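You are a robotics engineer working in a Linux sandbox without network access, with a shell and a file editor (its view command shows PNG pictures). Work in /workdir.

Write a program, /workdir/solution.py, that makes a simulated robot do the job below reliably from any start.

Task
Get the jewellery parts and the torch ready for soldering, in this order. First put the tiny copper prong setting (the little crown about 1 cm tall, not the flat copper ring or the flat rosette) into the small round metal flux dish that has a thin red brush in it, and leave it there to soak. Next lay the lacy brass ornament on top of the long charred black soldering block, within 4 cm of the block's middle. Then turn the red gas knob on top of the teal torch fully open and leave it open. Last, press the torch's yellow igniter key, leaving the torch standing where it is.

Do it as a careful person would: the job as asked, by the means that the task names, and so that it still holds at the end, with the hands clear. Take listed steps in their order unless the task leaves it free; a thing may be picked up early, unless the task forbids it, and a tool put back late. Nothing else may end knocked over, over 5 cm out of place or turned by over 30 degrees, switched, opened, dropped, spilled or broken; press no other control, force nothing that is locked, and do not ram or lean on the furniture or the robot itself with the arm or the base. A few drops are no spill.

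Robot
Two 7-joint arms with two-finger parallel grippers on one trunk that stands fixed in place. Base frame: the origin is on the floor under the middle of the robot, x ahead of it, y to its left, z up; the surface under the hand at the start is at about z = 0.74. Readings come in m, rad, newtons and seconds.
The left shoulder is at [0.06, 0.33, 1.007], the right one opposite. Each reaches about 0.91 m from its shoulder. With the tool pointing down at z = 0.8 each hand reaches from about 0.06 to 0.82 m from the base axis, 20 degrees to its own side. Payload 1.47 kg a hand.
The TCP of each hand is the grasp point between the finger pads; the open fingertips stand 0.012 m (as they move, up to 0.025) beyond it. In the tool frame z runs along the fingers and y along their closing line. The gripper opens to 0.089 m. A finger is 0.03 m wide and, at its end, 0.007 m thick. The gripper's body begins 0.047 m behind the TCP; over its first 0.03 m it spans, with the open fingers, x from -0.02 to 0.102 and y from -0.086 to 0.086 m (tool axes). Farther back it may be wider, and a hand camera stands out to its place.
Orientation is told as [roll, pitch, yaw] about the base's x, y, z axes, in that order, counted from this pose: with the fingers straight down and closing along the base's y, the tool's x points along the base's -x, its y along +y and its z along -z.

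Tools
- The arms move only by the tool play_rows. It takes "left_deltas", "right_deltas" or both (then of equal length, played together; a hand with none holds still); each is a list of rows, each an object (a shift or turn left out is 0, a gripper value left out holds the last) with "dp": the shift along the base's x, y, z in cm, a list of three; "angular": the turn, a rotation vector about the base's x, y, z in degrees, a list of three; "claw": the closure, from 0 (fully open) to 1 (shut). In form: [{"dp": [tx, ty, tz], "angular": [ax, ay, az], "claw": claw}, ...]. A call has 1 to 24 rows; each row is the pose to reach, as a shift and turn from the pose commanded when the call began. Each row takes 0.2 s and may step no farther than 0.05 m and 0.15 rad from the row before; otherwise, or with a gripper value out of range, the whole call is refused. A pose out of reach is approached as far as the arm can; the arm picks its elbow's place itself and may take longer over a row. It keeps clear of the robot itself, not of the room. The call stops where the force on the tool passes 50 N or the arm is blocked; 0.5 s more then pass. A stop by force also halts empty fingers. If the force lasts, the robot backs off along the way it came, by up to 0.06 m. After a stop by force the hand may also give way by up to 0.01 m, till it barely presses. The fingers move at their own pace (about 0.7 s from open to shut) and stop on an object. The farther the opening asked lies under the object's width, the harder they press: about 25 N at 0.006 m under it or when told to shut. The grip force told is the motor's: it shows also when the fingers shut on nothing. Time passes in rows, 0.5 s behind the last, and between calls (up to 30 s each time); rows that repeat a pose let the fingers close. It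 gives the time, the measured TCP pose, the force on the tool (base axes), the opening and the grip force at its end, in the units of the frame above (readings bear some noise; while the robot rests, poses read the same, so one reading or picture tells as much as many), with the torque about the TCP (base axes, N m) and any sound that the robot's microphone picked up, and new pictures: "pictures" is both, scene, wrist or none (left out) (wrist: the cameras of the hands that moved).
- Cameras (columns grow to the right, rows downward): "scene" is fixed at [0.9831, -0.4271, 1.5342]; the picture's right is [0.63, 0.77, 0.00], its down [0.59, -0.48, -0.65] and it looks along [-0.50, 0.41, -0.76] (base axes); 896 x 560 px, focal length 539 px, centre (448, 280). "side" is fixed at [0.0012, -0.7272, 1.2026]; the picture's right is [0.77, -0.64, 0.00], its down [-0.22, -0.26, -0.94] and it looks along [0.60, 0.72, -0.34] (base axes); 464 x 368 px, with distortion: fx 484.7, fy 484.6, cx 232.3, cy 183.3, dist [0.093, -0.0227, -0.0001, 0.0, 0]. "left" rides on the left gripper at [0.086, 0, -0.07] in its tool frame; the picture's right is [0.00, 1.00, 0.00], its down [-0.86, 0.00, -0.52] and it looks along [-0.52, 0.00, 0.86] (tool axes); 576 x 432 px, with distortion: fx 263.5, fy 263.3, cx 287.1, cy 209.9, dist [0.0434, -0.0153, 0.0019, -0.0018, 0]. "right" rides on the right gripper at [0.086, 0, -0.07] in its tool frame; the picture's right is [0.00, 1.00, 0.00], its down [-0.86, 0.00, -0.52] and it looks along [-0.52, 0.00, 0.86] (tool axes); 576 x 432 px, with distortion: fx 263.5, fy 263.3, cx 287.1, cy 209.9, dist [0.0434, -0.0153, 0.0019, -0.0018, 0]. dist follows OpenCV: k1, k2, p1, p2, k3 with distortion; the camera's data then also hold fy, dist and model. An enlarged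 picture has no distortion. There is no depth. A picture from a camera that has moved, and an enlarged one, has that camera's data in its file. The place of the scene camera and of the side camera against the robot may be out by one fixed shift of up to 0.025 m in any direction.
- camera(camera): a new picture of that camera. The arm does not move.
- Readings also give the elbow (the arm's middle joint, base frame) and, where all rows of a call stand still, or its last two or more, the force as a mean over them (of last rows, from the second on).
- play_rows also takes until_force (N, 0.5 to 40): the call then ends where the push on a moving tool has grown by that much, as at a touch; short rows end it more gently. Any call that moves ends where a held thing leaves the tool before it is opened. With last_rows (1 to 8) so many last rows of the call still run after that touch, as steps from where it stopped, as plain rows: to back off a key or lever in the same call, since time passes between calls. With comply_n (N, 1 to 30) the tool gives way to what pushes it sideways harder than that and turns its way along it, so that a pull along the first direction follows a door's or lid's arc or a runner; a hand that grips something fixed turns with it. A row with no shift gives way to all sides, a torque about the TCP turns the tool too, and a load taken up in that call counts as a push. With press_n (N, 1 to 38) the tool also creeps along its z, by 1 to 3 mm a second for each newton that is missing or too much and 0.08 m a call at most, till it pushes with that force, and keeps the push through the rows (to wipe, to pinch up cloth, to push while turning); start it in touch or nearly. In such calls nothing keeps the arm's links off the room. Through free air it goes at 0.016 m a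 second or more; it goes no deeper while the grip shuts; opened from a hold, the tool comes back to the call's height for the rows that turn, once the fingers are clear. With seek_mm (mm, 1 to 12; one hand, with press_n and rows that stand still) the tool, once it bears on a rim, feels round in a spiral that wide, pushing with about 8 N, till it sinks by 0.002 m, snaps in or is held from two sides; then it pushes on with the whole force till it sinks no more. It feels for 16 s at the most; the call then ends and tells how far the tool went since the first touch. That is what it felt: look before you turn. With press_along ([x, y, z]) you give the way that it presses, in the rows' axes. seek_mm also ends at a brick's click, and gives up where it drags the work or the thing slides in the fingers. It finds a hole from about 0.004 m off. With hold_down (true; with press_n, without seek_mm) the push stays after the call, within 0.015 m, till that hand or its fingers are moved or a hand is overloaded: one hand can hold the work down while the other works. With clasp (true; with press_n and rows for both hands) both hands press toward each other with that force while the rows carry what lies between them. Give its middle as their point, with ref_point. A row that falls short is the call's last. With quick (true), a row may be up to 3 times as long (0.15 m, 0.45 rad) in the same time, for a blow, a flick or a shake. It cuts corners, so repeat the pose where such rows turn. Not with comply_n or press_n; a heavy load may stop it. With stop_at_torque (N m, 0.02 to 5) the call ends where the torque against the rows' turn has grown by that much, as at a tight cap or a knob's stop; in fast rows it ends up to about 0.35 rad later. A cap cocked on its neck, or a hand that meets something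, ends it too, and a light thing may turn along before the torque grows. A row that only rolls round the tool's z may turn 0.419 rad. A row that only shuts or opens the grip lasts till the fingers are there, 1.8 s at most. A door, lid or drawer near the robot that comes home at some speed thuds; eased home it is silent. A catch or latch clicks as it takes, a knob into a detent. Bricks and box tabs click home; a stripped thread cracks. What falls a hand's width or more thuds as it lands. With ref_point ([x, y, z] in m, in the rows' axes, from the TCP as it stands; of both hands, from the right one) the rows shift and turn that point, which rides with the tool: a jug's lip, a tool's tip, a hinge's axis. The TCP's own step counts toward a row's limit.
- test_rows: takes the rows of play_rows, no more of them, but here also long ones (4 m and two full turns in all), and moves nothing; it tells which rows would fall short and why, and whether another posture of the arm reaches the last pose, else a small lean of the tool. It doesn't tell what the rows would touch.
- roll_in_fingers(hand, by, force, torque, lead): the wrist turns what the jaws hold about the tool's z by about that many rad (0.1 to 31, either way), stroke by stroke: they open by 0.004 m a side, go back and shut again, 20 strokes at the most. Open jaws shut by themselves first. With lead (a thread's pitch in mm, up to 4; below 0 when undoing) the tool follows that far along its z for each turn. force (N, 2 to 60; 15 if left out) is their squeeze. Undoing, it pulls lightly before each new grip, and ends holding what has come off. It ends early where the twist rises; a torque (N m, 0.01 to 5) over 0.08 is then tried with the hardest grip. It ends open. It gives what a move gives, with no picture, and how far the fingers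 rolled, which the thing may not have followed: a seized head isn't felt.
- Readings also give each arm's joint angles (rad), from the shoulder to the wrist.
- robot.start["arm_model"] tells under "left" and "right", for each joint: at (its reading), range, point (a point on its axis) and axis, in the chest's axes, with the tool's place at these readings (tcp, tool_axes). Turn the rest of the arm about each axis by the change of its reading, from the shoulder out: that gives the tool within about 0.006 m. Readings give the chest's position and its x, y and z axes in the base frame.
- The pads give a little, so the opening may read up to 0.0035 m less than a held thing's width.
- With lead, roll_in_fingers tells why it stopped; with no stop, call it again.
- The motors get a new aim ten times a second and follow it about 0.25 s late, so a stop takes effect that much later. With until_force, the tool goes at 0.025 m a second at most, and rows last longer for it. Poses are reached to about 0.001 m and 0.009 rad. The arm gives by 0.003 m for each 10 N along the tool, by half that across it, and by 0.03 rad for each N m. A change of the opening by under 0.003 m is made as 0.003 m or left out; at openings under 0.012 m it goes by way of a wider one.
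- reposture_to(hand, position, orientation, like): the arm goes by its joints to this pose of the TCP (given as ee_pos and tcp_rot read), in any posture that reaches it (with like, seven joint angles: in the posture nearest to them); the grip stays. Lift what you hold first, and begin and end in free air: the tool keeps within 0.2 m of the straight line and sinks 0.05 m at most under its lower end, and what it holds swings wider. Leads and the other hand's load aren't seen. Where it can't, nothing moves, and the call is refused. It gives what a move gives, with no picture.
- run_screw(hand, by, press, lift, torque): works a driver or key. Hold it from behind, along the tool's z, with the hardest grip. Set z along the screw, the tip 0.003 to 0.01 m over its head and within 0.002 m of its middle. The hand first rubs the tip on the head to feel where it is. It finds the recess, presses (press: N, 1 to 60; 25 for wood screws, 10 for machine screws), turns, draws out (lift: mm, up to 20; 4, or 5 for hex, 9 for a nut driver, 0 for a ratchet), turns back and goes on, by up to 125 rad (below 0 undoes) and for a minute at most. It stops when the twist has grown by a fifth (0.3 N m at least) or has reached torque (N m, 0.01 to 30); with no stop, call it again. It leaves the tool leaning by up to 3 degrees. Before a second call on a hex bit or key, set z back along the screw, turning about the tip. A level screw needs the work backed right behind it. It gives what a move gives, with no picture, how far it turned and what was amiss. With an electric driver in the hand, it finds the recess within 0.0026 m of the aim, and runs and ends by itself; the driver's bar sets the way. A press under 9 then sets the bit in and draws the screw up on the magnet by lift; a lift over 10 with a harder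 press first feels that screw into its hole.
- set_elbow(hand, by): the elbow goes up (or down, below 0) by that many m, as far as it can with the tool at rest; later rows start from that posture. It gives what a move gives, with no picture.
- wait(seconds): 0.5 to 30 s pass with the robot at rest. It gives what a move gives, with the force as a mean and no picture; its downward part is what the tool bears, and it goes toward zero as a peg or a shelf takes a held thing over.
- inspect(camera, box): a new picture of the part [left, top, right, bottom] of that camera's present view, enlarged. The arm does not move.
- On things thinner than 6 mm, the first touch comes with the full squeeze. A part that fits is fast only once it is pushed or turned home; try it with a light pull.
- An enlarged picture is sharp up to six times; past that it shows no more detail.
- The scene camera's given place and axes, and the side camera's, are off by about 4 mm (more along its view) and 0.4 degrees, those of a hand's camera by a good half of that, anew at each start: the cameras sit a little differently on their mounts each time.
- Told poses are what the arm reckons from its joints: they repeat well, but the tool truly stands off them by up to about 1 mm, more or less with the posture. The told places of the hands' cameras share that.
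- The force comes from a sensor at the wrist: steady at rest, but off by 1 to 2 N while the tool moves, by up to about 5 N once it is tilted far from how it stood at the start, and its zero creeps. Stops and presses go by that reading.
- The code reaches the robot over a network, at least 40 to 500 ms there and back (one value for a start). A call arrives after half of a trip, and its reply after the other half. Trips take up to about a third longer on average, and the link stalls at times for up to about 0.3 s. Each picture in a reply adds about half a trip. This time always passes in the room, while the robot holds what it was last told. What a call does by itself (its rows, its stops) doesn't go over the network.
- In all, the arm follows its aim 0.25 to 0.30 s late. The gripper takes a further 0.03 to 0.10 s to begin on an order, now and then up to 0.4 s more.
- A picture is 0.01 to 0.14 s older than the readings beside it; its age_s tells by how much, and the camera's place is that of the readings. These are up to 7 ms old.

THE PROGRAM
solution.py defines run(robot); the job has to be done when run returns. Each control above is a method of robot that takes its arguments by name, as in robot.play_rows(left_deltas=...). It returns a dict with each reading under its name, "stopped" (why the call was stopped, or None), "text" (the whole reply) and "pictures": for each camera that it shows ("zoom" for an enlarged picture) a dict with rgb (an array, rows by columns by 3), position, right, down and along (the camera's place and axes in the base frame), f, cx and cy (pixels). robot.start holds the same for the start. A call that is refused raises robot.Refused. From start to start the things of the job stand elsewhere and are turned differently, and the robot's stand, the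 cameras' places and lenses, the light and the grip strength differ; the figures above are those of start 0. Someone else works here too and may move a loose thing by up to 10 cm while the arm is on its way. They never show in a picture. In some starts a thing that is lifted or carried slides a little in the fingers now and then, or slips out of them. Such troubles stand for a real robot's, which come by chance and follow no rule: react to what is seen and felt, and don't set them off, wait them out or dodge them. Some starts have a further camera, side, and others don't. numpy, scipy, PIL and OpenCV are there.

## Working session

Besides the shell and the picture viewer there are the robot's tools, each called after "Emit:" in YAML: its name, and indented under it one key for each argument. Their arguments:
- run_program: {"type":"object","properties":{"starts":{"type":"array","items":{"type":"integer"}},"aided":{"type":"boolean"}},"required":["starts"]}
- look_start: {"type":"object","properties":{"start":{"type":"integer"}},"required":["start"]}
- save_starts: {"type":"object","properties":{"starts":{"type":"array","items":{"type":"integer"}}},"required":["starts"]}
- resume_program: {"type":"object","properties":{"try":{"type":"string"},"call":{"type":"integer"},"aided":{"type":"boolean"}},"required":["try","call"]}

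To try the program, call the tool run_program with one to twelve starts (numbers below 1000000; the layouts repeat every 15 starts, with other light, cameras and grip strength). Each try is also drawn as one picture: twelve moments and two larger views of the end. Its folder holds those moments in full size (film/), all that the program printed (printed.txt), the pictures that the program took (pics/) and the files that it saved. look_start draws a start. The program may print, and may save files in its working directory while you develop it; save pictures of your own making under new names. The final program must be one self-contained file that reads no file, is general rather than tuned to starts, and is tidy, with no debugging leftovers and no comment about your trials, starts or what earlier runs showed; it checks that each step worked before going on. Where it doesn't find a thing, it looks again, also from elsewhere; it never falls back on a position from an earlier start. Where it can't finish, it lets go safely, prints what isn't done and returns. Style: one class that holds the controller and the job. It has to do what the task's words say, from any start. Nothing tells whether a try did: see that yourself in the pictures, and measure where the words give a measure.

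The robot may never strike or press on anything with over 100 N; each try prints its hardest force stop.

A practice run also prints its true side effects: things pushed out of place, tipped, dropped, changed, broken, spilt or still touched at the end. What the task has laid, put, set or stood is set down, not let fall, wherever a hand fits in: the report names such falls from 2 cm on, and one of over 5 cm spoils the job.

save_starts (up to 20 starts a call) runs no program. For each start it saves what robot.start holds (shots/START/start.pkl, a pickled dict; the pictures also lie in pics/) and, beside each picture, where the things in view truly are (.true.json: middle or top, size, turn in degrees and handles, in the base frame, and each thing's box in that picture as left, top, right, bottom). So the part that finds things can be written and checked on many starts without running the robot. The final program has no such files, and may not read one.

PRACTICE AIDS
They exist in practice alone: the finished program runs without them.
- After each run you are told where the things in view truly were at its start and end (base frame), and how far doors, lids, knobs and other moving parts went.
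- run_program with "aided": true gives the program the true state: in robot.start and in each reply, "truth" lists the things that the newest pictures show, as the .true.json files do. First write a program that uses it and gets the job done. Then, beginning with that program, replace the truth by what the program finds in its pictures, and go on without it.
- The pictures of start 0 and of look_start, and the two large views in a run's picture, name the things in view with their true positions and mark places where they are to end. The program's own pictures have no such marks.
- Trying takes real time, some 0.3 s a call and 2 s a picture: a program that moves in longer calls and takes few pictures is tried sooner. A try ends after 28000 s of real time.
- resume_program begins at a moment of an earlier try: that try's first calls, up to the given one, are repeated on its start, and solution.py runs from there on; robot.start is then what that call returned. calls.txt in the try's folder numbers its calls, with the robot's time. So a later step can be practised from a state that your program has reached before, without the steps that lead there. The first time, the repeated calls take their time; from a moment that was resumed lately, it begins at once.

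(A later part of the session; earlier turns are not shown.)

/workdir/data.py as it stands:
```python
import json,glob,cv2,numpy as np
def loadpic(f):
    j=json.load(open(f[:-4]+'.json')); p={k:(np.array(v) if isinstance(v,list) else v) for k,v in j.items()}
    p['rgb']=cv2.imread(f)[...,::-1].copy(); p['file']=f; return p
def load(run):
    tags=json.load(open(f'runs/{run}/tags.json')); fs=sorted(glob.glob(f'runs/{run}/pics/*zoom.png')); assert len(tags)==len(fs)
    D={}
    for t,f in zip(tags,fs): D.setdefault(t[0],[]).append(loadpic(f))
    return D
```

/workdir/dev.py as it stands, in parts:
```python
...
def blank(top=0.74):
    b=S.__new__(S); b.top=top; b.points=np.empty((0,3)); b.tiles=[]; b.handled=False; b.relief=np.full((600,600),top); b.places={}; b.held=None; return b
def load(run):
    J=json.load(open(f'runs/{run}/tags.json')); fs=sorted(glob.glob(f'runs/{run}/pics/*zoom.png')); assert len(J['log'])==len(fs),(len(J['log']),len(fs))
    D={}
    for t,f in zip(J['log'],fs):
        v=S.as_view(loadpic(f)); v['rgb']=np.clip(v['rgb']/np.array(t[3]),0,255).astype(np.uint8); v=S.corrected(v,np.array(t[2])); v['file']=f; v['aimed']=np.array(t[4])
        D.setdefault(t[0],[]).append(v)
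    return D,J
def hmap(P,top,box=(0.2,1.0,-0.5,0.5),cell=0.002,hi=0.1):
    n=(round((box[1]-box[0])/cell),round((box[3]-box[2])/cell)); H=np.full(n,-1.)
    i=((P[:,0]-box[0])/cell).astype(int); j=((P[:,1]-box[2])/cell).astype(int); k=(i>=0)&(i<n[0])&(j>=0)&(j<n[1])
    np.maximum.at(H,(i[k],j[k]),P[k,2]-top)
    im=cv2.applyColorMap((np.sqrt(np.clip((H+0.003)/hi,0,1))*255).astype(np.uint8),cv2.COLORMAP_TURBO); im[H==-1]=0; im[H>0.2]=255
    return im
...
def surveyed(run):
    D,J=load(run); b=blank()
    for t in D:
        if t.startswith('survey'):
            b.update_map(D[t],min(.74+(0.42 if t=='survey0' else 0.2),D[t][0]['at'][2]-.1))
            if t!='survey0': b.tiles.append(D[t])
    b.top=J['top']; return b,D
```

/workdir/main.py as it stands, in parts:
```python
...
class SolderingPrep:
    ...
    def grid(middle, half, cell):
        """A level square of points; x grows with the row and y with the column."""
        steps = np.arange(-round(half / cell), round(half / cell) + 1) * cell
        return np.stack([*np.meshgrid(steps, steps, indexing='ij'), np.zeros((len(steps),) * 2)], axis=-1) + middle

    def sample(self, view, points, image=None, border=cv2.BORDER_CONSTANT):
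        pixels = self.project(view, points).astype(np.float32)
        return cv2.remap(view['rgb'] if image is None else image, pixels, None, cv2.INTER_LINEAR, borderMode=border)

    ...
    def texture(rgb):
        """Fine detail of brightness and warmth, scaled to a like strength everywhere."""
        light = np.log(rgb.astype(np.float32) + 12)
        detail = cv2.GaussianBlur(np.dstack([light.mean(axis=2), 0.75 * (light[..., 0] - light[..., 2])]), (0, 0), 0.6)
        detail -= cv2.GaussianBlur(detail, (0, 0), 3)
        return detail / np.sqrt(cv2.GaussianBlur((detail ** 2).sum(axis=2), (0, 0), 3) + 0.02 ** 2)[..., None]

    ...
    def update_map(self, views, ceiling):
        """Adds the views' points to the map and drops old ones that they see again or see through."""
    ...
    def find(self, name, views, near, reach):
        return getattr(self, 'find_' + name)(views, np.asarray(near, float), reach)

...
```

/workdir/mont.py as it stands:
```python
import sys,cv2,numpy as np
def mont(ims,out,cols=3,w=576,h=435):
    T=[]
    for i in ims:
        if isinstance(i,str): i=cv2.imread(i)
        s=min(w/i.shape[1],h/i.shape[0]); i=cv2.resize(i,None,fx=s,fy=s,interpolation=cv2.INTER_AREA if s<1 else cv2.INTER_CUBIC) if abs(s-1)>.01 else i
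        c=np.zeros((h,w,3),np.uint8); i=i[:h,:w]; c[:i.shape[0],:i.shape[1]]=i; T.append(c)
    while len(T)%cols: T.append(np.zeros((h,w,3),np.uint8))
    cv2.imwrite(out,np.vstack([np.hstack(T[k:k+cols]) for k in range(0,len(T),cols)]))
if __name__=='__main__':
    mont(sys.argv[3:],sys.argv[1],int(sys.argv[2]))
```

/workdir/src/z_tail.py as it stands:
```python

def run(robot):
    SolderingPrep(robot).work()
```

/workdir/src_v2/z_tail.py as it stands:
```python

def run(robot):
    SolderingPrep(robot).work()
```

Emit:
run_program:
  starts: [41,43,32,44,34]

```text
start 41: the program ran to its end; ended at 413 s after 283 calls; force stops 0; side effects: none; picture: runs/014_start41/film.png
truly, at the start (base frame, m): copper prong setting middle [0.53, -0.061, 0.744], turned 137.0 degrees; flux dish middle [0.39, 0.064, 0.755], turned -90.0 degrees; brass filigree ornament middle [0.753, -0.26, 0.749], turned -98.0 degrees; charred soldering block middle [0.486, 0.218, 0.761], turned -90.0 degrees; torch gas knob middle [0.62, 0.04, 0.901], turned to 0.0 degrees (shut 0.0, open 120.0); torch igniter key middle [0.593, 0.04, 0.871], slid to -0.0 (shut 0.0, open 0.005); flux brush middle [0.387, 0.086, 0.768], turned -91.0 degrees; sooted clay tile middle [0.439, 0.224, 0.744], turned -90.0 degrees; round wooden block middle [0.453, 0.025, 0.781], turned -90.0 degrees; broken black tile middle [0.537, 0.248, 0.744], turned -90.0 degrees; butane torch middle [0.635, 0.04, 0.818], turned -90.0 degrees; chain nose pliers handle middle [0.384, -0.117, 0.745], turned to 0.0 degrees (shut 0.0, open 35.0); chain nose pliers middle [0.412, -0.116, 0.745], turned -90.0 degrees; bent copper strip middle [0.446, -0.149, 0.74], turned -90.0 degrees; copper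 halo ring middle [0.385, -0.028, 0.741], turned -90.0 degrees; steel binding wire middle [0.441, -0.06, 0.74], turned -90.0 degrees
truly, at the end (base frame, m): copper prong setting middle [0.382, 0.057, 0.759], turned -180.0 degrees; flux dish middle [0.39, 0.062, 0.755], turned -90.0 degrees; brass filigree ornament middle [0.492, 0.218, 0.782], turned -66.0 degrees; charred soldering block middle [0.486, 0.218, 0.761], turned -90.0 degrees; torch gas knob middle [0.619, 0.042, 0.901], turned to 120.0 degrees (shut 0.0, open 120.0); torch igniter key middle [0.594, 0.033, 0.871], slid to -0.0 (shut 0.0, open 0.005); phone middle [0.483, -0.481, 0.794], turned -132.0 degrees; small plastic disc middle [0.41, -0.409, 0.742], turned -90.0 degrees; phone stand middle [0.46, -0.458, 0.77], turned -132.0 degrees; brass shanked ball burr middle [0.429, -0.337, 0.742], turned -90.0 degrees; rusty chasing punch middle [0.444, -0.292, 0.746], turned -90.0 degrees; fine copper wire middle [0.449, -0.292, 0.74], turned -90.0 degrees; fine copper wire middle [0.451, -0.289, 0.74], turned -90.0 degrees
truly, parts that move: torch gas knob turns from 0 (shut) to 120 (open) degrees: 0 at the start, 0 to 120 on the way, 120 at the end; torch igniter key slides from 0 (shut) to 5 (open) mm: -0 at the start, -0 to 5 on the way, -0 at the end; chain nose pliers handle turns from 0 (shut) to 35 (open) degrees: 0 at the start, 0 to 0 on the way, 0 at the end; soldering tweezers leaf turns from 0 (shut) to 2 (open) degrees: -0 at the start, -0 to -0 on the way, -0 at the end; blue lined tool drawer slides from 0 (shut) to 330 (open) mm: 0 at the start, 0 to 0 on the way, 0 at the end
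  107 c68 L setting r 0.65 [ 0.5312 -0.062   0.7382] 48
  115 c76 L dish r 0.98 [0.391  0.0635 0.7362] 0
  115 c76 plan l 308 [48.  0.]
  115 c76 plan r 376 [-132.    0.]
  129 c82 lower [   0.525   -0.069    0.766 -132.       0.   ] over -0.0000 touch F 0.2
  176 c110 L setting r 0.81 [ 0.5961 -0.0627  0.7382] 2 pics 36-48
  184 c118 L dish r 0.97 [0.3905 0.064  0.7362] 0
  184 c118 plan l 479 [2. 0.]
  184 c118 plan r 479 [2. 0.]
  195 c124 lower [ 0.605 -0.062  0.766  2.     0.   ] over 0.0002 touch F 0.6
  197 c126 grip 0.003 -> 0.0112
  198 c127 carry z [ 7  7  7  7  7 12 12]
  208 c131 lower [ 0.391  0.058  0.783 -0.     0.   ] over 0.0035 touch F 0.3
  217 c142 L setting r 0.81 [0.3831 0.0564 0.7522] 0
  223 c150 L dish r 0.99 [0.3915 0.062  0.7362] 0
  231 c158 L ornament r 0.89 [ 0.756  -0.253   0.7362] -102
  268 c186 L block r 0.75 [0.4933 0.2165 0.7689] -80 pics 67-79
  268 c186 plan r 1312 [-49. -30.]
  281 c191 lower [  0.754  -0.251   0.77  -49.284 -30.   ] over 0.0001  F -0.4
  283 c192 grip 0.032 -> 0.0485
  284 c193 carry z [10 11 11 11 11 12 16 18 14 12 11]
  298 c197 lower [  0.49    0.224   0.804 -27.691 -30.   ] over 0.0008 touch F -0.5
  307 c208 L ornament r 0.98 [0.4917 0.2251 0.7682] -69
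  315 c216 L block r 0.63 [0.4939 0.2141 0.7687] -80
  330 c226 L torch l 0.89 [0.6175 0.0395 0.7422] 179 open=1
  339 c232 lower [0.618 0.04  0.926 0.    0.   ] over -0.0003  F 0.9
  341 c233 grip 0.016 -> 0.0213
  356 c244 L torch l 0.94 [0.615  0.0405 0.7422] -164 open=109
  365 c250 lower [0.615 0.04  0.926 0.    0.   ] over 0.0001  F 0.6
  367 c251 grip 0.016 -> 0.0213
  375 c262 L torch l 0.91 [0.6155 0.042  0.7382] -160 open=119
  390 c268 ['heard: click'] w 0.0476
  404 c279 L torch l 0.86 [0.616  0.0415 0.7422] -159 open=119

start 43: the program ran to its end; ended at 286 s after 203 calls; force stops 0; side effects: none; picture: runs/014_start43/film.png
truly, at the start (base frame, m): copper prong setting middle [0.425, -0.073, 0.744], turned -158.0 degrees; flux dish middle [0.29, 0.064, 0.755], turned -90.0 degrees; brass filigree ornament middle [0.653, -0.26, 0.749], turned -98.0 degrees; charred soldering block middle [0.386, 0.218, 0.761], turned -90.0 degrees; torch gas knob middle [0.52, 0.04, 0.901], turned to 0.0 degrees (shut 0.0, open 120.0); torch igniter key middle [0.493, 0.04, 0.871], slid to -0.0 (shut 0.0, open 0.005); lid middle [0.712, -0.057, 1.053], turned -90.0 degrees; dapping punch middle [0.484, -0.169, 0.75], turned -90.0 degrees; butane torch middle [0.535, 0.04, 0.818], turned -90.0 degrees; clay crucible middle [0.405, -0.232, 0.754], turned -98.0 degrees; pumice stone middle [0.46, -0.214, 0.748], turned -70.0 degrees; brass rod middle [0.502, -0.129, 0.741], turned -90.0 degrees; bright copper wire middle [0.391, -0.189, 0.741], turned -90.0 degrees; rotary handpiece middle [0.454, -0.256, 0.753], turned -90.0 degrees; fine copper wire middle [0.526, -0.092, 0.742], turned -90.0 degrees; brass square middle [0.366,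 -0.194, 0.74], turned -90.0 degrees
truly, at the end (base frame, m): copper prong setting middle [0.282, 0.061, 0.759], turned 150.0 degrees; flux dish middle [0.288, 0.064, 0.755], turned -90.0 degrees; brass filigree ornament middle [0.39, 0.219, 0.782], turned -79.0 degrees; charred soldering block middle [0.386, 0.218, 0.761], turned -90.0 degrees; torch gas knob middle [0.52, 0.04, 0.901], turned to 120.0 degrees (shut 0.0, open 120.0); torch igniter key middle [0.493, 0.038, 0.871], slid to -0.0 (shut 0.0, open 0.005); phone middle [0.383, -0.481, 0.794], turned -132.0 degrees; phone stand middle [0.36, -0.458, 0.77], turned -132.0 degrees; small plastic disc middle [0.31, -0.409, 0.742], turned -90.0 degrees; brass shanked ball burr middle [0.329, -0.337, 0.742], turned -90.0 degrees; balled tissue middle [0.429, -0.4, 0.749]; red wire coil middle [0.41, -0.341, 0.759], turned -90.0 degrees; brass sheet middle [0.398, -0.344, 0.74], turned -90.0 degrees; rusty chasing punch middle [0.344, -0.292, 0.746], turned -90.0 degrees; fine copper wire middle [0.351, -0.289, 0.74], turned -90.0 degrees; brass sheet middle [0.431, -0.332, 0.74], turned -90.0 degrees
truly, parts that move: torch gas knob turns from 0 (shut) to 120 (open) degrees: 0 at the start, 0 to 120 on the way, 120 at the end; torch igniter key slides from 0 (shut) to 5 (open) mm: -0 at the start, -0 to 5 on the way, -0 at the end; soldering tweezers leaf turns from 0 (shut) to 2 (open) degrees: -0 at the start, -0 to -0 on the way, -0 at the end; chain nose pliers handle turns from 0 (shut) to 35 (open) degrees: 0 at the start, 0 to 0 on the way, 0 at the end; blue lined tool drawer slides from 0 (shut) to 330 (open) mm: 0 at the start, 0 to 0 on the way, 0 at the end
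  106 c68 L setting r 0.76 [ 0.424  -0.0715  0.7422] 22
  114 c76 L dish r 0.98 [0.289  0.066  0.7402] 0
  114 c76 plan l 54 [22.  0.]
  114 c76 plan r 59 [22.  0.]
  124 c82 lower [ 0.427 -0.07   0.77  22.     0.   ] over -0.0046 touch F 0.0
  126 c84 grip 0.003 -> 0.0112
  127 c85 carry z [5 5 5 6 7 9]
  136 c89 lower [  0.286   0.06    0.782 -30.      0.   ] over 0.0029 touch F 1.1
  145 c100 L setting r 0.72 [0.2812 0.0627 0.7562] 60
  151 c108 L dish r 0.99 [0.288  0.0655 0.7382] 0
  160 c116 L ornament r 0.97 [ 0.654  -0.2505  0.7382] -101
  170 c124 L block r 0.74 [0.3885 0.2205 0.7753] -81
  170 c124 plan r 1054 [-49. -30.]
  182 c129 lower [  0.65   -0.246   0.772 -48.823 -30.   ] over -0.0002  F -0.2
  184 c130 grip 0.032 -> 0.0493
  185 c131 carry z [10 10 10 10 10 10 15 17 14 11 11]
  197 c135 lower [  0.383   0.229   0.809 -28.794 -30.   ] over -0.0035 touch F 0.4
  206 c146 L ornament r 0.98 [0.3882 0.2283 0.7722] -81
  213 c154 L block r 0.80 [0.3883 0.2192 0.7744] -80
  227 c164 L torch l 0.87 [0.519  0.0385 0.7402] 180 open=0
  235 c170 lower [0.519 0.038 0.924 0.    0.   ] over -0.0001  F -0.1
  236 c171 grip 0.016 -> 0.0216
  252 c182 L torch l 0.95 [0.5175 0.039  0.7402] -175 open=120
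  266 c188 ['heard: click'] w 0.0475
  279 c199 L torch l 0.89 [0.5195 0.039  0.7382] -175 open=120

start 32: the program ran to its end; ended at 392 s after 268 calls; force stops 0; side effects: none; picture: runs/014_start32/film.png
truly, at the start (base frame, m): copper prong setting middle [0.574, -0.05, 0.744], turned -144.0 degrees; flux dish middle [0.39, 0.064, 0.755], turned -90.0 degrees; brass filigree ornament middle [0.753, -0.26, 0.749], turned -98.0 degrees; charred soldering block middle [0.486, 0.218, 0.761], turned -90.0 degrees; torch gas knob middle [0.62, 0.04, 0.901], turned to 0.0 degrees (shut 0.0, open 120.0); torch igniter key middle [0.593, 0.04, 0.871], slid to -0.0 (shut 0.0, open 0.005); flux brush middle [0.387, 0.086, 0.768], turned -91.0 degrees; sooted clay tile middle [0.439, 0.224, 0.744], turned -90.0 degrees; round wooden block middle [0.453, 0.025, 0.781], turned -90.0 degrees; broken black tile middle [0.537, 0.248, 0.744], turned -90.0 degrees; butane torch middle [0.635, 0.04, 0.818], turned -90.0 degrees; chain nose pliers handle middle [0.384, -0.117, 0.745], turned to 0.0 degrees (shut 0.0, open 35.0); chain nose pliers middle [0.412, -0.116, 0.745], turned -90.0 degrees; bent copper strip middle [0.446, -0.149, 0.74], turned -90.0 degrees; copper halo ring middle [0.385, -0.028, 0.741], turned -90.0 degrees; steel binding wire middle [0.441, -0.06, 0.74], turned -90.0 degrees
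truly, at the end (base frame, m): copper prong setting middle [0.382, 0.064, 0.759], turned 148.0 degrees; flux dish middle [0.386, 0.064, 0.755], turned -91.0 degrees; brass filigree ornament middle [0.516, 0.034, 0.769], turned -134.0 degrees; charred soldering block middle [0.486, 0.218, 0.761], turned -90.0 degrees; torch gas knob middle [0.62, 0.04, 0.901], turned to 0.0 degrees (shut 0.0, open 120.0); torch igniter key middle [0.593, 0.04, 0.871], slid to -0.0 (shut 0.0, open 0.005); phone middle [0.483, -0.481, 0.794], turned -132.0 degrees; small plastic disc middle [0.41, -0.409, 0.742], turned -90.0 degrees; phone stand middle [0.46, -0.458, 0.77], turned -132.0 degrees; brass shanked ball burr middle [0.429, -0.337, 0.742], turned -90.0 degrees; rusty chasing punch middle [0.444, -0.292, 0.746], turned -90.0 degrees; fine copper wire middle [0.449, -0.292, 0.74], turned -90.0 degrees; fine copper wire middle [0.451, -0.289, 0.74], turned -90.0 degrees
truly, parts that move: torch gas knob turns from 0 (shut) to 120 (open) degrees: 0 at the start, 0 to 0 on the way, 0 at the end; torch igniter key slides from 0 (shut) to 5 (open) mm: -0 at the start, -0 to -0 on the way, -0 at the end; chain nose pliers handle turns from 0 (shut) to 35 (open) degrees: 0 at the start, 0 to 0 on the way, 0 at the end; soldering tweezers leaf turns from 0 (shut) to 2 (open) degrees: -0 at the start, -0 to -0 on the way, -0 at the end; blue lined tool drawer slides from 0 (shut) to 330 (open) mm: 0 at the start, 0 to 0 on the way, 0 at the end
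  110 c68 L setting r 0.72 [ 0.5726 -0.049   0.7377] 36
  118 c76 L dish r 0.98 [0.3875 0.065  0.7357] 0
  118 c76 plan l 2 [36.  0.]
  118 c76 plan r 1 [-54.   0.]
  132 c82 lower [  0.573  -0.049   0.765 -54.      0.   ] over 0.0026 touch F 1.3
  134 c84 grip 0.003 -> 0.0111
  135 c85 carry z [12 13 13 12 12 10 10]
  145 c89 lower [   0.384    0.065    0.785 -120.       0.   ] over 0.0002 touch F 0.6
  158 c100 L setting r 0.70 [0.3801 0.0646 0.7537] 58
  164 c108 L dish r 0.99 [0.384  0.0645 0.7357] 0
  175 c116 L ornament r 0.97 [ 0.754  -0.251   0.7357] -100
  186 c124 L block r 0.84 [0.4893 0.2173 0.7719] 100
  186 c124 plan r 1169 [-55. -30.]
  198 c129 lower [  0.751  -0.247   0.77  -55.462 -30.   ] over -0.0001  F 0.2
  200 c130 grip 0.032 -> 0.0492
  202 c131 carry z [10 10 10 10 10 10 14 17 14 11 11]
  207 c132 SHORT right [  0.516   0.04    0.913 -41.196 -30.   ] [  0.516   0.04    0.912 -41.196 -30.   ] stopped in row 24 (right hand): the held thing left the tool; the commanded pose is now the measured one [ 1.11  0.46 -0.3   1.68 -0.46  1.06 -1.35]
Stopped because the ornament was not found. Not done: lay the ornament on the soldering block; open the gas knob; press the igniter key

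start 44: the program ran to its end; ended at 310 s after 201 calls; force stops 0; side effects: none; picture: runs/014_start44/film.png
truly, at the start (base frame, m): copper prong setting middle [0.362, -0.252, 0.744], turned 16.0 degrees; flux dish middle [0.389, 0.014, 0.755], turned -90.0 degrees; brass filigree ornament middle [0.753, -0.31, 0.749], turned -98.0 degrees; charred soldering block middle [0.486, 0.168, 0.761], turned -90.0 degrees; torch gas knob middle [0.62, -0.01, 0.901], turned to 0.0 degrees (shut 0.0, open 120.0); torch igniter key middle [0.593, -0.01, 0.871], slid to -0.0 (shut 0.0, open 0.005); chain nose pliers middle [0.412, -0.166, 0.745], turned -90.0 degrees; chain nose pliers handle middle [0.384, -0.167, 0.745], turned to 0.0 degrees (shut 0.0, open 35.0); bent copper strip middle [0.446, -0.199, 0.74], turned -90.0 degrees; bright copper wire middle [0.462, -0.264, 0.742], turned -90.0 degrees; brass square middle [0.466, -0.244, 0.74], turned -90.0 degrees; clay crucible middle [0.505, -0.282, 0.754], turned -98.0 degrees; thick copper wire middle [0.472, -0.269, 0.741], turned -90.0 degrees; fine copper wire middle [0.442, -0.283, 0.74], turned -90.0 degrees; bright copper wire middle [0.491, -0.239, 0.741], turned -90.0 degrees; steel binding wire middle [0.44, -0.11, 0.74], turned -90.0 degrees
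truly, at the end (base frame, m): copper prong setting middle [0.384, 0.011, 0.759], turned -33.0 degrees; flux dish middle [0.388, 0.014, 0.755], turned -91.0 degrees; brass filigree ornament middle [0.491, 0.169, 0.782], turned -77.0 degrees; charred soldering block middle [0.486, 0.168, 0.761], turned -90.0 degrees; torch gas knob middle [0.622, -0.009, 0.901], turned to 118.3 degrees (shut 0.0, open 120.0); torch igniter key middle [0.596, -0.011, 0.871], slid to -0.0 (shut 0.0, open 0.005); phone middle [0.483, -0.531, 0.794], turned -132.0 degrees; small plastic disc middle [0.41, -0.459, 0.742], turned -90.0 degrees; brass shanked ball burr middle [0.429, -0.387, 0.742], turned -90.0 degrees; rusty chasing punch middle [0.444, -0.342, 0.746], turned -90.0 degrees; phone stand middle [0.46, -0.508, 0.77], turned -132.0 degrees; red wire coil middle [0.51, -0.391, 0.759], turned -90.0 degrees; fine copper wire middle [0.442, -0.283, 0.74], turned -90.0 degrees; brass sheet middle [0.498, -0.394, 0.74], turned -90.0 degrees
truly, parts that move: torch gas knob turns from 0 (shut) to 120 (open) degrees: 0 at the start, 0 to 118.3 on the way, 118.3 at the end; torch igniter key slides from 0 (shut) to 5 (open) mm: -0 at the start, -0 to 5 on the way, -0 at the end; chain nose pliers handle turns from 0 (shut) to 35 (open) degrees: 0 at the start, 0 to 0 on the way, 0 at the end; soldering tweezers leaf turns from 0 (shut) to 2 (open) degrees: -0 at the start, -0 to -0 on the way, -0 at the end; blue lined tool drawer slides from 0 (shut) to 330 (open) mm: 0 at the start, 0 to 0 on the way, 0 at the end
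  114 c68 L setting r 0.78 [ 0.3629 -0.2507  0.7397] 16
  124 c76 L dish r 0.98 [0.3905 0.0155 0.7377] 0
  124 c76 plan l 4 [16.  0.]
  124 c76 plan r 1 [-74.   0.]
  136 c82 lower [  0.363  -0.251   0.767 -74.      0.   ] over -0.0016 touch F 0.9
  138 c84 grip 0.003 -> 0.0112
  140 c85 carry z [ 5  5  5  5  7 10]
  149 c89 lower [   0.386    0.013    0.783 -120.       0.   ] over 0.0029 touch F 0.9
  161 c100 L setting r 0.73 [0.3847 0.0124 0.7557] 58
  168 c108 L dish r 0.99 [0.3885 0.0155 0.7377] 0
  178 c116 L ornament r 0.91 [ 0.756  -0.301   0.7377] -102
  190 c124 L block r 0.83 [0.4896 0.1703 0.7737] -81
  190 c124 plan r 1458 [-57. -30.]
  203 c129 lower [  0.753  -0.296   0.772 -56.735 -30.   ] over -0.0002  F 0.5
  204 c130 grip 0.032 -> 0.0492
  205 c131 carry z [10 10 10 10 10 10 15 16 14 11 11]
  219 c135 lower [  0.484   0.18    0.808 -35.651 -30.   ] over -0.0022 touch F 0.8
  230 c146 L ornament r 0.99 [0.4902 0.1776 0.7717] -80
  238 c154 L block r 0.81 [0.4889 0.1708 0.7739] -81
  245 c162 L torch r 0.83 [ 0.619  -0.009   0.7437] 179 open=2
  257 c168 lower [   0.619   -0.009    0.927 -107.514    0.   ] over -0.0000  F 0.4
  258 c169 grip 0.016 -> 0.0216
  272 c180 L torch r 0.90 [ 0.6195 -0.008   0.7417] -176 open=120
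  287 c186 ['heard: click'] w 0.048
  302 c197 L torch r 0.86 [ 0.6225 -0.007   0.7417] -174 open=119

start 34: the program ran to its end; ended at 340 s after 225 calls; force stops 0; side effects: none; picture: runs/014_start34/film.png
truly, at the start (base frame, m): copper prong setting middle [0.404, 0.005, 0.744], turned -123.0 degrees; flux dish middle [0.389, 0.064, 0.755], turned -90.0 degrees; brass filigree ornament middle [0.753, -0.26, 0.749], turned -98.0 degrees; charred soldering block middle [0.486, 0.218, 0.761], turned -90.0 degrees; torch gas knob middle [0.62, 0.04, 0.901], turned to 0.0 degrees (shut 0.0, open 120.0); torch igniter key middle [0.593, 0.04, 0.871], slid to -0.0 (shut 0.0, open 0.005); sooted clay tile middle [0.439, 0.224, 0.744], turned -90.0 degrees; flux brush middle [0.387, 0.086, 0.768], turned -91.0 degrees; broken black tile middle [0.537, 0.248, 0.744], turned -90.0 degrees; chain nose pliers handle middle [0.384, -0.117, 0.745], turned to 0.0 degrees (shut 0.0, open 35.0); chain nose pliers middle [0.412, -0.116, 0.745], turned -90.0 degrees; round wooden block middle [0.453, 0.025, 0.781], turned -90.0 degrees; bent copper strip middle [0.447, -0.149, 0.74], turned -90.0 degrees; fine copper wire middle [0.442, -0.233, 0.74], turned -90.0 degrees; bright copper wire middle [0.462, -0.214, 0.742], turned -90.0 degrees; brass square middle [0.466, -0.194, 0.74], turned -90.0 degrees
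truly, at the end (base frame, m): copper prong setting middle [0.385, 0.056, 0.759], turned -110.0 degrees; flux dish middle [0.388, 0.062, 0.755], turned -91.0 degrees; brass filigree ornament middle [0.489, 0.214, 0.782], turned -76.0 degrees; charred soldering block middle [0.486, 0.218, 0.761], turned -90.0 degrees; torch gas knob middle [0.621, 0.041, 0.901], turned to 120.0 degrees (shut 0.0, open 120.0); torch igniter key middle [0.595, 0.035, 0.871], slid to -0.0 (shut 0.0, open 0.005); phone middle [0.483, -0.481, 0.794], turned -132.0 degrees; small plastic disc middle [0.41, -0.409, 0.742], turned -90.0 degrees; phone stand middle [0.46, -0.458, 0.77], turned -132.0 degrees; brass shanked ball burr middle [0.429, -0.337, 0.742], turned -90.0 degrees; rusty chasing punch middle [0.444, -0.292, 0.746], turned -90.0 degrees
truly, parts that move: torch gas knob turns from 0 (shut) to 120 (open) degrees: 0 at the start, 0 to 120 on the way, 120 at the end; torch igniter key slides from 0 (shut) to 5 (open) mm: -0 at the start, -0 to 5 on the way, -0 at the end; chain nose pliers handle turns from 0 (shut) to 35 (open) degrees: 0 at the start, 0 to 0 on the way, 0 at the end; soldering tweezers leaf turns from 0 (shut) to 2 (open) degrees: -0 at the start, -0 to -0 on the way, -0 at the end; blue lined tool drawer slides from 0 (shut) to 330 (open) mm: 0 at the start, 0 to 0 on the way, 0 at the end
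  116 c70 L setting l 0.76 [0.4038 0.005  0.7402] 58
  123 c78 L dish l 0.97 [0.3895 0.0645 0.7382] 0
  123 c78 plan l 475 [ 58. -15.]
  123 c78 plan r 771 [-122.   20.]
  136 c84 lower [  0.402   0.002   0.771  58.    -15.   ] over -0.0021 touch F 0.5
  138 c86 grip 0.003 -> 0.0112
  139 c87 carry z [12 11]
  147 c91 lower [  0.384   0.054   0.786  70.    -15.   ] over 0.0033 touch F 0.5
  158 c102 L setting l 0.75 [0.3849 0.0557 0.7542] 70
  165 c110 L dish l 0.99 [0.3875 0.0625 0.7382] 0
  180 c120 L ornament r 0.94 [ 0.7555 -0.253   0.7382] -101
  191 c128 L block r 0.84 [0.4893 0.2156 0.7755] 99
  191 c128 plan r 1411 [-49. -30.]
  204 c133 lower [  0.752  -0.249   0.772 -48.54  -30.   ] over -0.0001  F -0.2
  206 c134 grip 0.032 -> 0.0492
  207 c135 carry z [10 10 10 10 10 10 15 17 14 11 11]
  220 c139 lower [  0.484   0.224   0.81  -28.023 -30.   ] over -0.0041 touch F 0.5
  230 c150 L ornament r 0.97 [0.4881 0.2201 0.7722] -79
  237 c158 L block r 0.80 [0.4881 0.215  0.7764] -81
  253 c168 L torch l 0.91 [0.6195 0.0405 0.7402] 180 open=1
  262 c174 lower [0.619 0.041 0.924 0.    0.   ] over -0.0001  F 0.3
  265 c175 grip 0.016 -> 0.0216
  282 c186 L torch l 0.94 [0.6195 0.041  0.7402] -171 open=116
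  291 c192 lower [0.619 0.041 0.924 0.    0.   ] over -0.0001  F 0.3
  293 c193 grip 0.016 -> 0.0216
  302 c204 L torch l 0.94 [0.619  0.0405 0.7402] -167 open=120
  317 c210 ['heard: click'] w 0.0476
  332 c221 L torch l 0.88 [0.621  0.0415 0.7402] -168 open=121
```

```bash
cd /workdir && cat > t8.py <<'E'
from dev import *
D,J=load('014_start32'); T=[t for t in D if t.startswith('ornament')]; print(T)
ims=[D[T[1]][0]['rgb'][...,::-1],D[T[2]][0]['rgb'][...,::-1],D[T[3]][0]['rgb'][...,::-1]]
b,D=surveyed('014_start41'); T=[t for t in D if t.startswith('block')]
for t in (T[0],T[-1]):
    b.update_map(D[t],0.94); ims.append(hmap(b.points,b.top,(.3,.7,0,.44),.002)); print(b.top,b.find('block',D[t],D[t][0]['aimed'],0.04),D[t][0]['aimed'])
ims.append(D[T[0]][0]['rgb'][...,::-1])
mont(ims,'v/a.png',3,576,432)
E
python3 t8.py
```

```text
['ornament45', 'ornament54', 'ornament58', 'ornament62', 'ornament66', 'ornament70', 'ornament74', 'ornament78', 'ornament82', 'ornament86', 'ornament90', 'ornament94', 'ornament98', 'ornament102', 'ornament106', 'ornament110']
0.7402499999999966 [] [0.48762363 0.2193267  0.7732649 ]
0.7402499999999966 [{'score': np.float32(0.6419627), 'at': array([0.49372365, 0.21286587, 0.76861213]), 'yaw': np.float64(-80.21717885020072)}] [0.49332404 0.21650047 0.76893654]
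```

View /workdir/v/a.png

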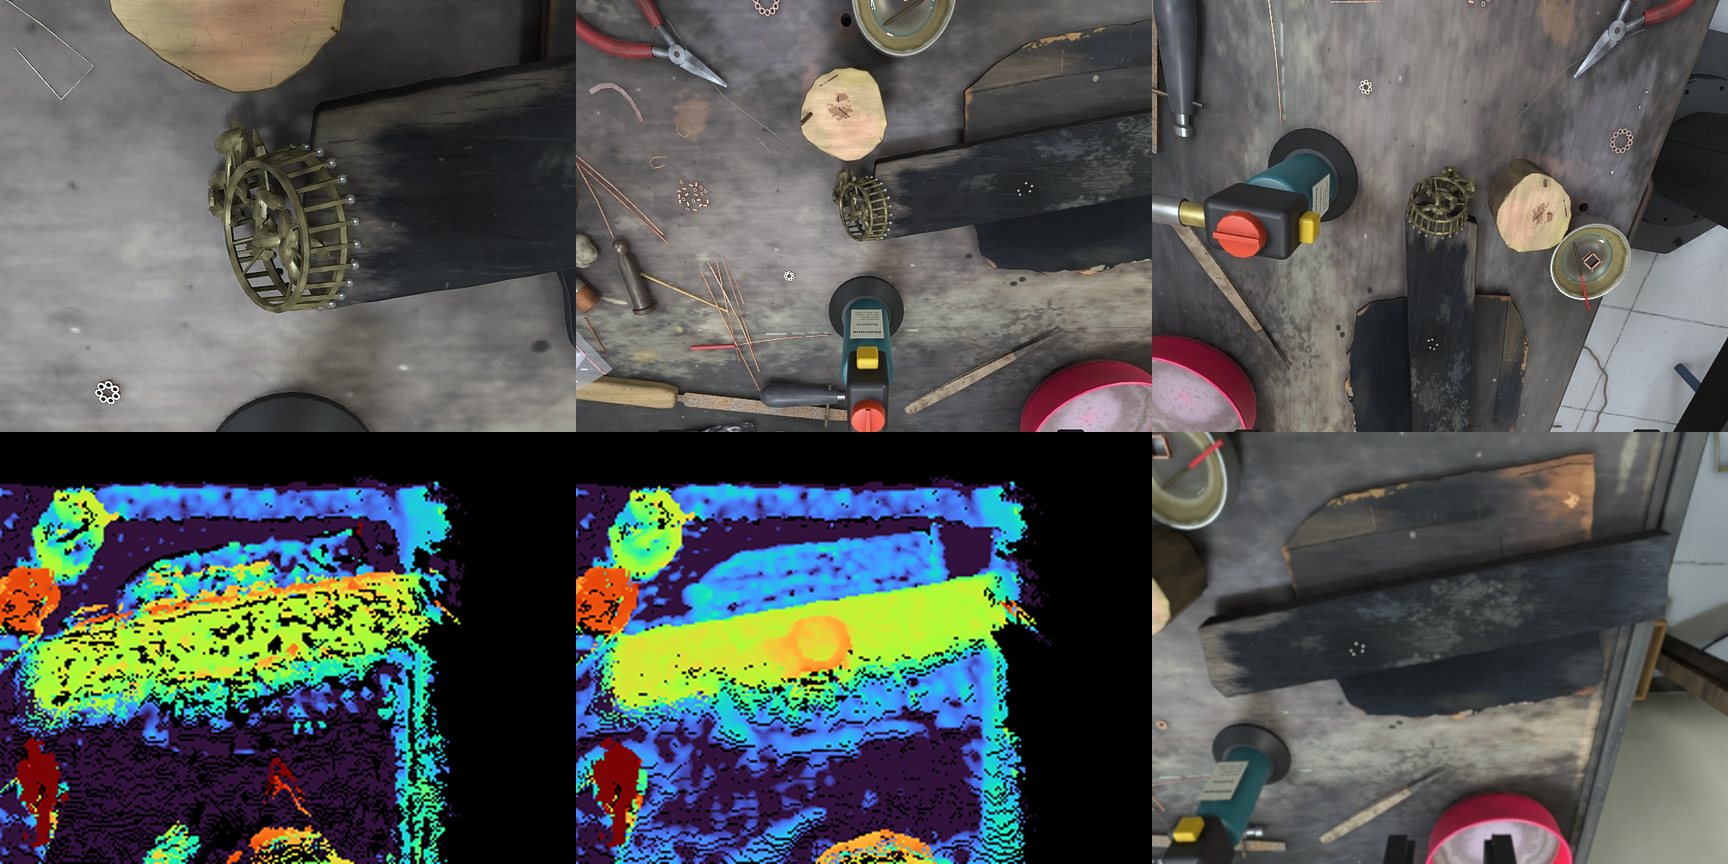

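```bash
cd /workdir && cat > t9.py <<'E'
from dev import *
from scipy.spatial.transform import Rotation as R
def chk(b,V,z):
    at=V[0]['aimed'].copy(); at[2]=z
    G=b.grid(at,.1,.0005); F=[b.texture(b.sample(v,G))[...,0] for v in V]; out=[]
    for v,f in zip(V[1:],F[1:]):
        (dy,dx),r=cv2.phaseCorrelate(cv2.GaussianBlur(F[0],(0,0),1),cv2.GaussianBlur(f,(0,0),1)); base=(v['at']-V[0]['at'])[:2]; base/=np.linalg.norm(base)
        out.append('%.1f/%.1f(%.1f)'%(np.dot([dx,dy],base)*.5,np.dot([dx,dy],[-base[1],base[0]])*.5,np.degrees(R.from_matrix(v['axes']@V[0]['axes'].T).magnitude())))
    return ' '.join(out)
if __name__=='__main__':
  for r in sys.argv[1:]:
    D,J=load(r); b=blank(J['top'])
    for t,V in D.items():
        if len(V)==4 and not t.startswith(('survey0','torch')):
            print(r,t,chk(b,V,.774 if t.startswith('block') else .74),[round(json.load(open(v['file'].replace('.png','.json'))).get('age_s',0),2) for v in V])
E
python3 t9.py 014_start41 | cut -c1-150; ls runs/014_start41/pics | head -3; grep -n "" runs/014_start41/calls.txt | sed -n 158,170p | cut -c1-220
```

```text
014_start41 survey7 0.0/-0.2(0.2) -0.7/0.0(0.1) -1.4/0.1(0.2) [0.08, 0.09, 0.08, 0.08]
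014_start41 survey11 0.5/-0.8(0.1) -0.9/-0.4(0.2) -0.5/0.5(0.0) [0.07, 0.1, 0.1, 0.08]
014_start41 survey18 0.2/-0.2(0.2) -0.1/0.0(0.1) 0.0/-0.2(0.3) [0.08, 0.07, 0.09, 0.08]
014_start41 survey22 0.2/-0.0(0.1) -0.7/0.1(0.2) 0.1/0.3(0.1) [0.09, 0.09, 0.1, 0.1]
014_start41 setting26 1.1/-1.5(0.0) -1.0/-0.6(0.1) -0.4/0.7(0.1) [0.09, 0.09, 0.08, 0.1]
014_start41 dish30 0.1/-0.3(0.1) -0.4/-0.6(0.1) 0.1/0.5(0.0) [0.08, 0.08, 0.07, 0.09]
014_start41 setting36 0.7/-0.9(0.1) -0.3/-0.1(0.1) -0.1/0.2(0.1) [0.1, 0.09, 0.07, 0.08]
014_start41 setting40 0.0/-0.0(0.3) -0.1/-0.2(0.2) -0.3/-0.3(0.3) [0.1, 0.08, 0.07, 0.08]
014_start41 setting44 0.3/0.1(0.1) 0.5/-0.3(0.1) -0.6/-0.2(0.1) [0.07, 0.07, 0.09, 0.07]
014_start41 dish48 -0.0/-1.5(0.1) -1.4/0.4(0.1) 0.4/1.0(0.1) [0.09, 0.07, 0.07, 0.09]
014_start41 setting55 0.2/0.1(0.1) -0.5/-0.4(0.1) -0.2/0.4(0.1) [0.09, 0.09, 0.07, 0.09]
014_start41 dish59 0.5/-0.2(0.0) -0.7/-0.5(0.2) -0.2/0.6(0.3) [0.09, 0.1, 0.07, 0.07]
014_start41 ornament63 -4.2/17.2(0.2) -0.9/-1.0(0.1) -0.6/0.6(0.1) [0.09, 0.07, 0.09, 0.07]
014_start41 block67 0.5/1.1(8.9) 2.0/0.5(3.0) 3.5/-3.4(2.9) [0.09, 0.08, 0.09, 0.08]
014_start41 block71 1.1/-0.4(0.1) -0.9/-0.2(0.1) -0.3/0.3(0.1) [0.09, 0.08, 0.08, 0.09]
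014_start41 block75 0.3/-1.0(9.3) -0.1/0.7(2.3) 14.3/-18.1(2.4) [0.09, 0.08, 0.09, 0.09]
014_start41 ornament80 0.3/-0.7(6.6) -0.5/-0.1(0.4) -0.5/0.1(0.4) [0.08, 0.08, 0.08, 0.09]
014_start41 block84 0.4/-0.5(9.2) 0.1/0.1(2.4) 0.0/0.6(2.4) [0.08, 0.1, 0.08, 0.08]
000_left.json
000_left.png
000_right.json
158:158 231.2 s inspect
159:159 237.9 s play_rows
160:160 238.0 s inspect
161:161 239.0 s play_rows
162:162 239.1 s inspect
163:163 241.2 s play_rows
164:164 241.2 s inspect
165:165 242.5 s play_rows
166:166 242.6 s inspect
167:167 243.8 s play_rows
168:168 248.6 s play_rows
169:169 251.3 s play_rows
170:170 251.4 s inspect
```

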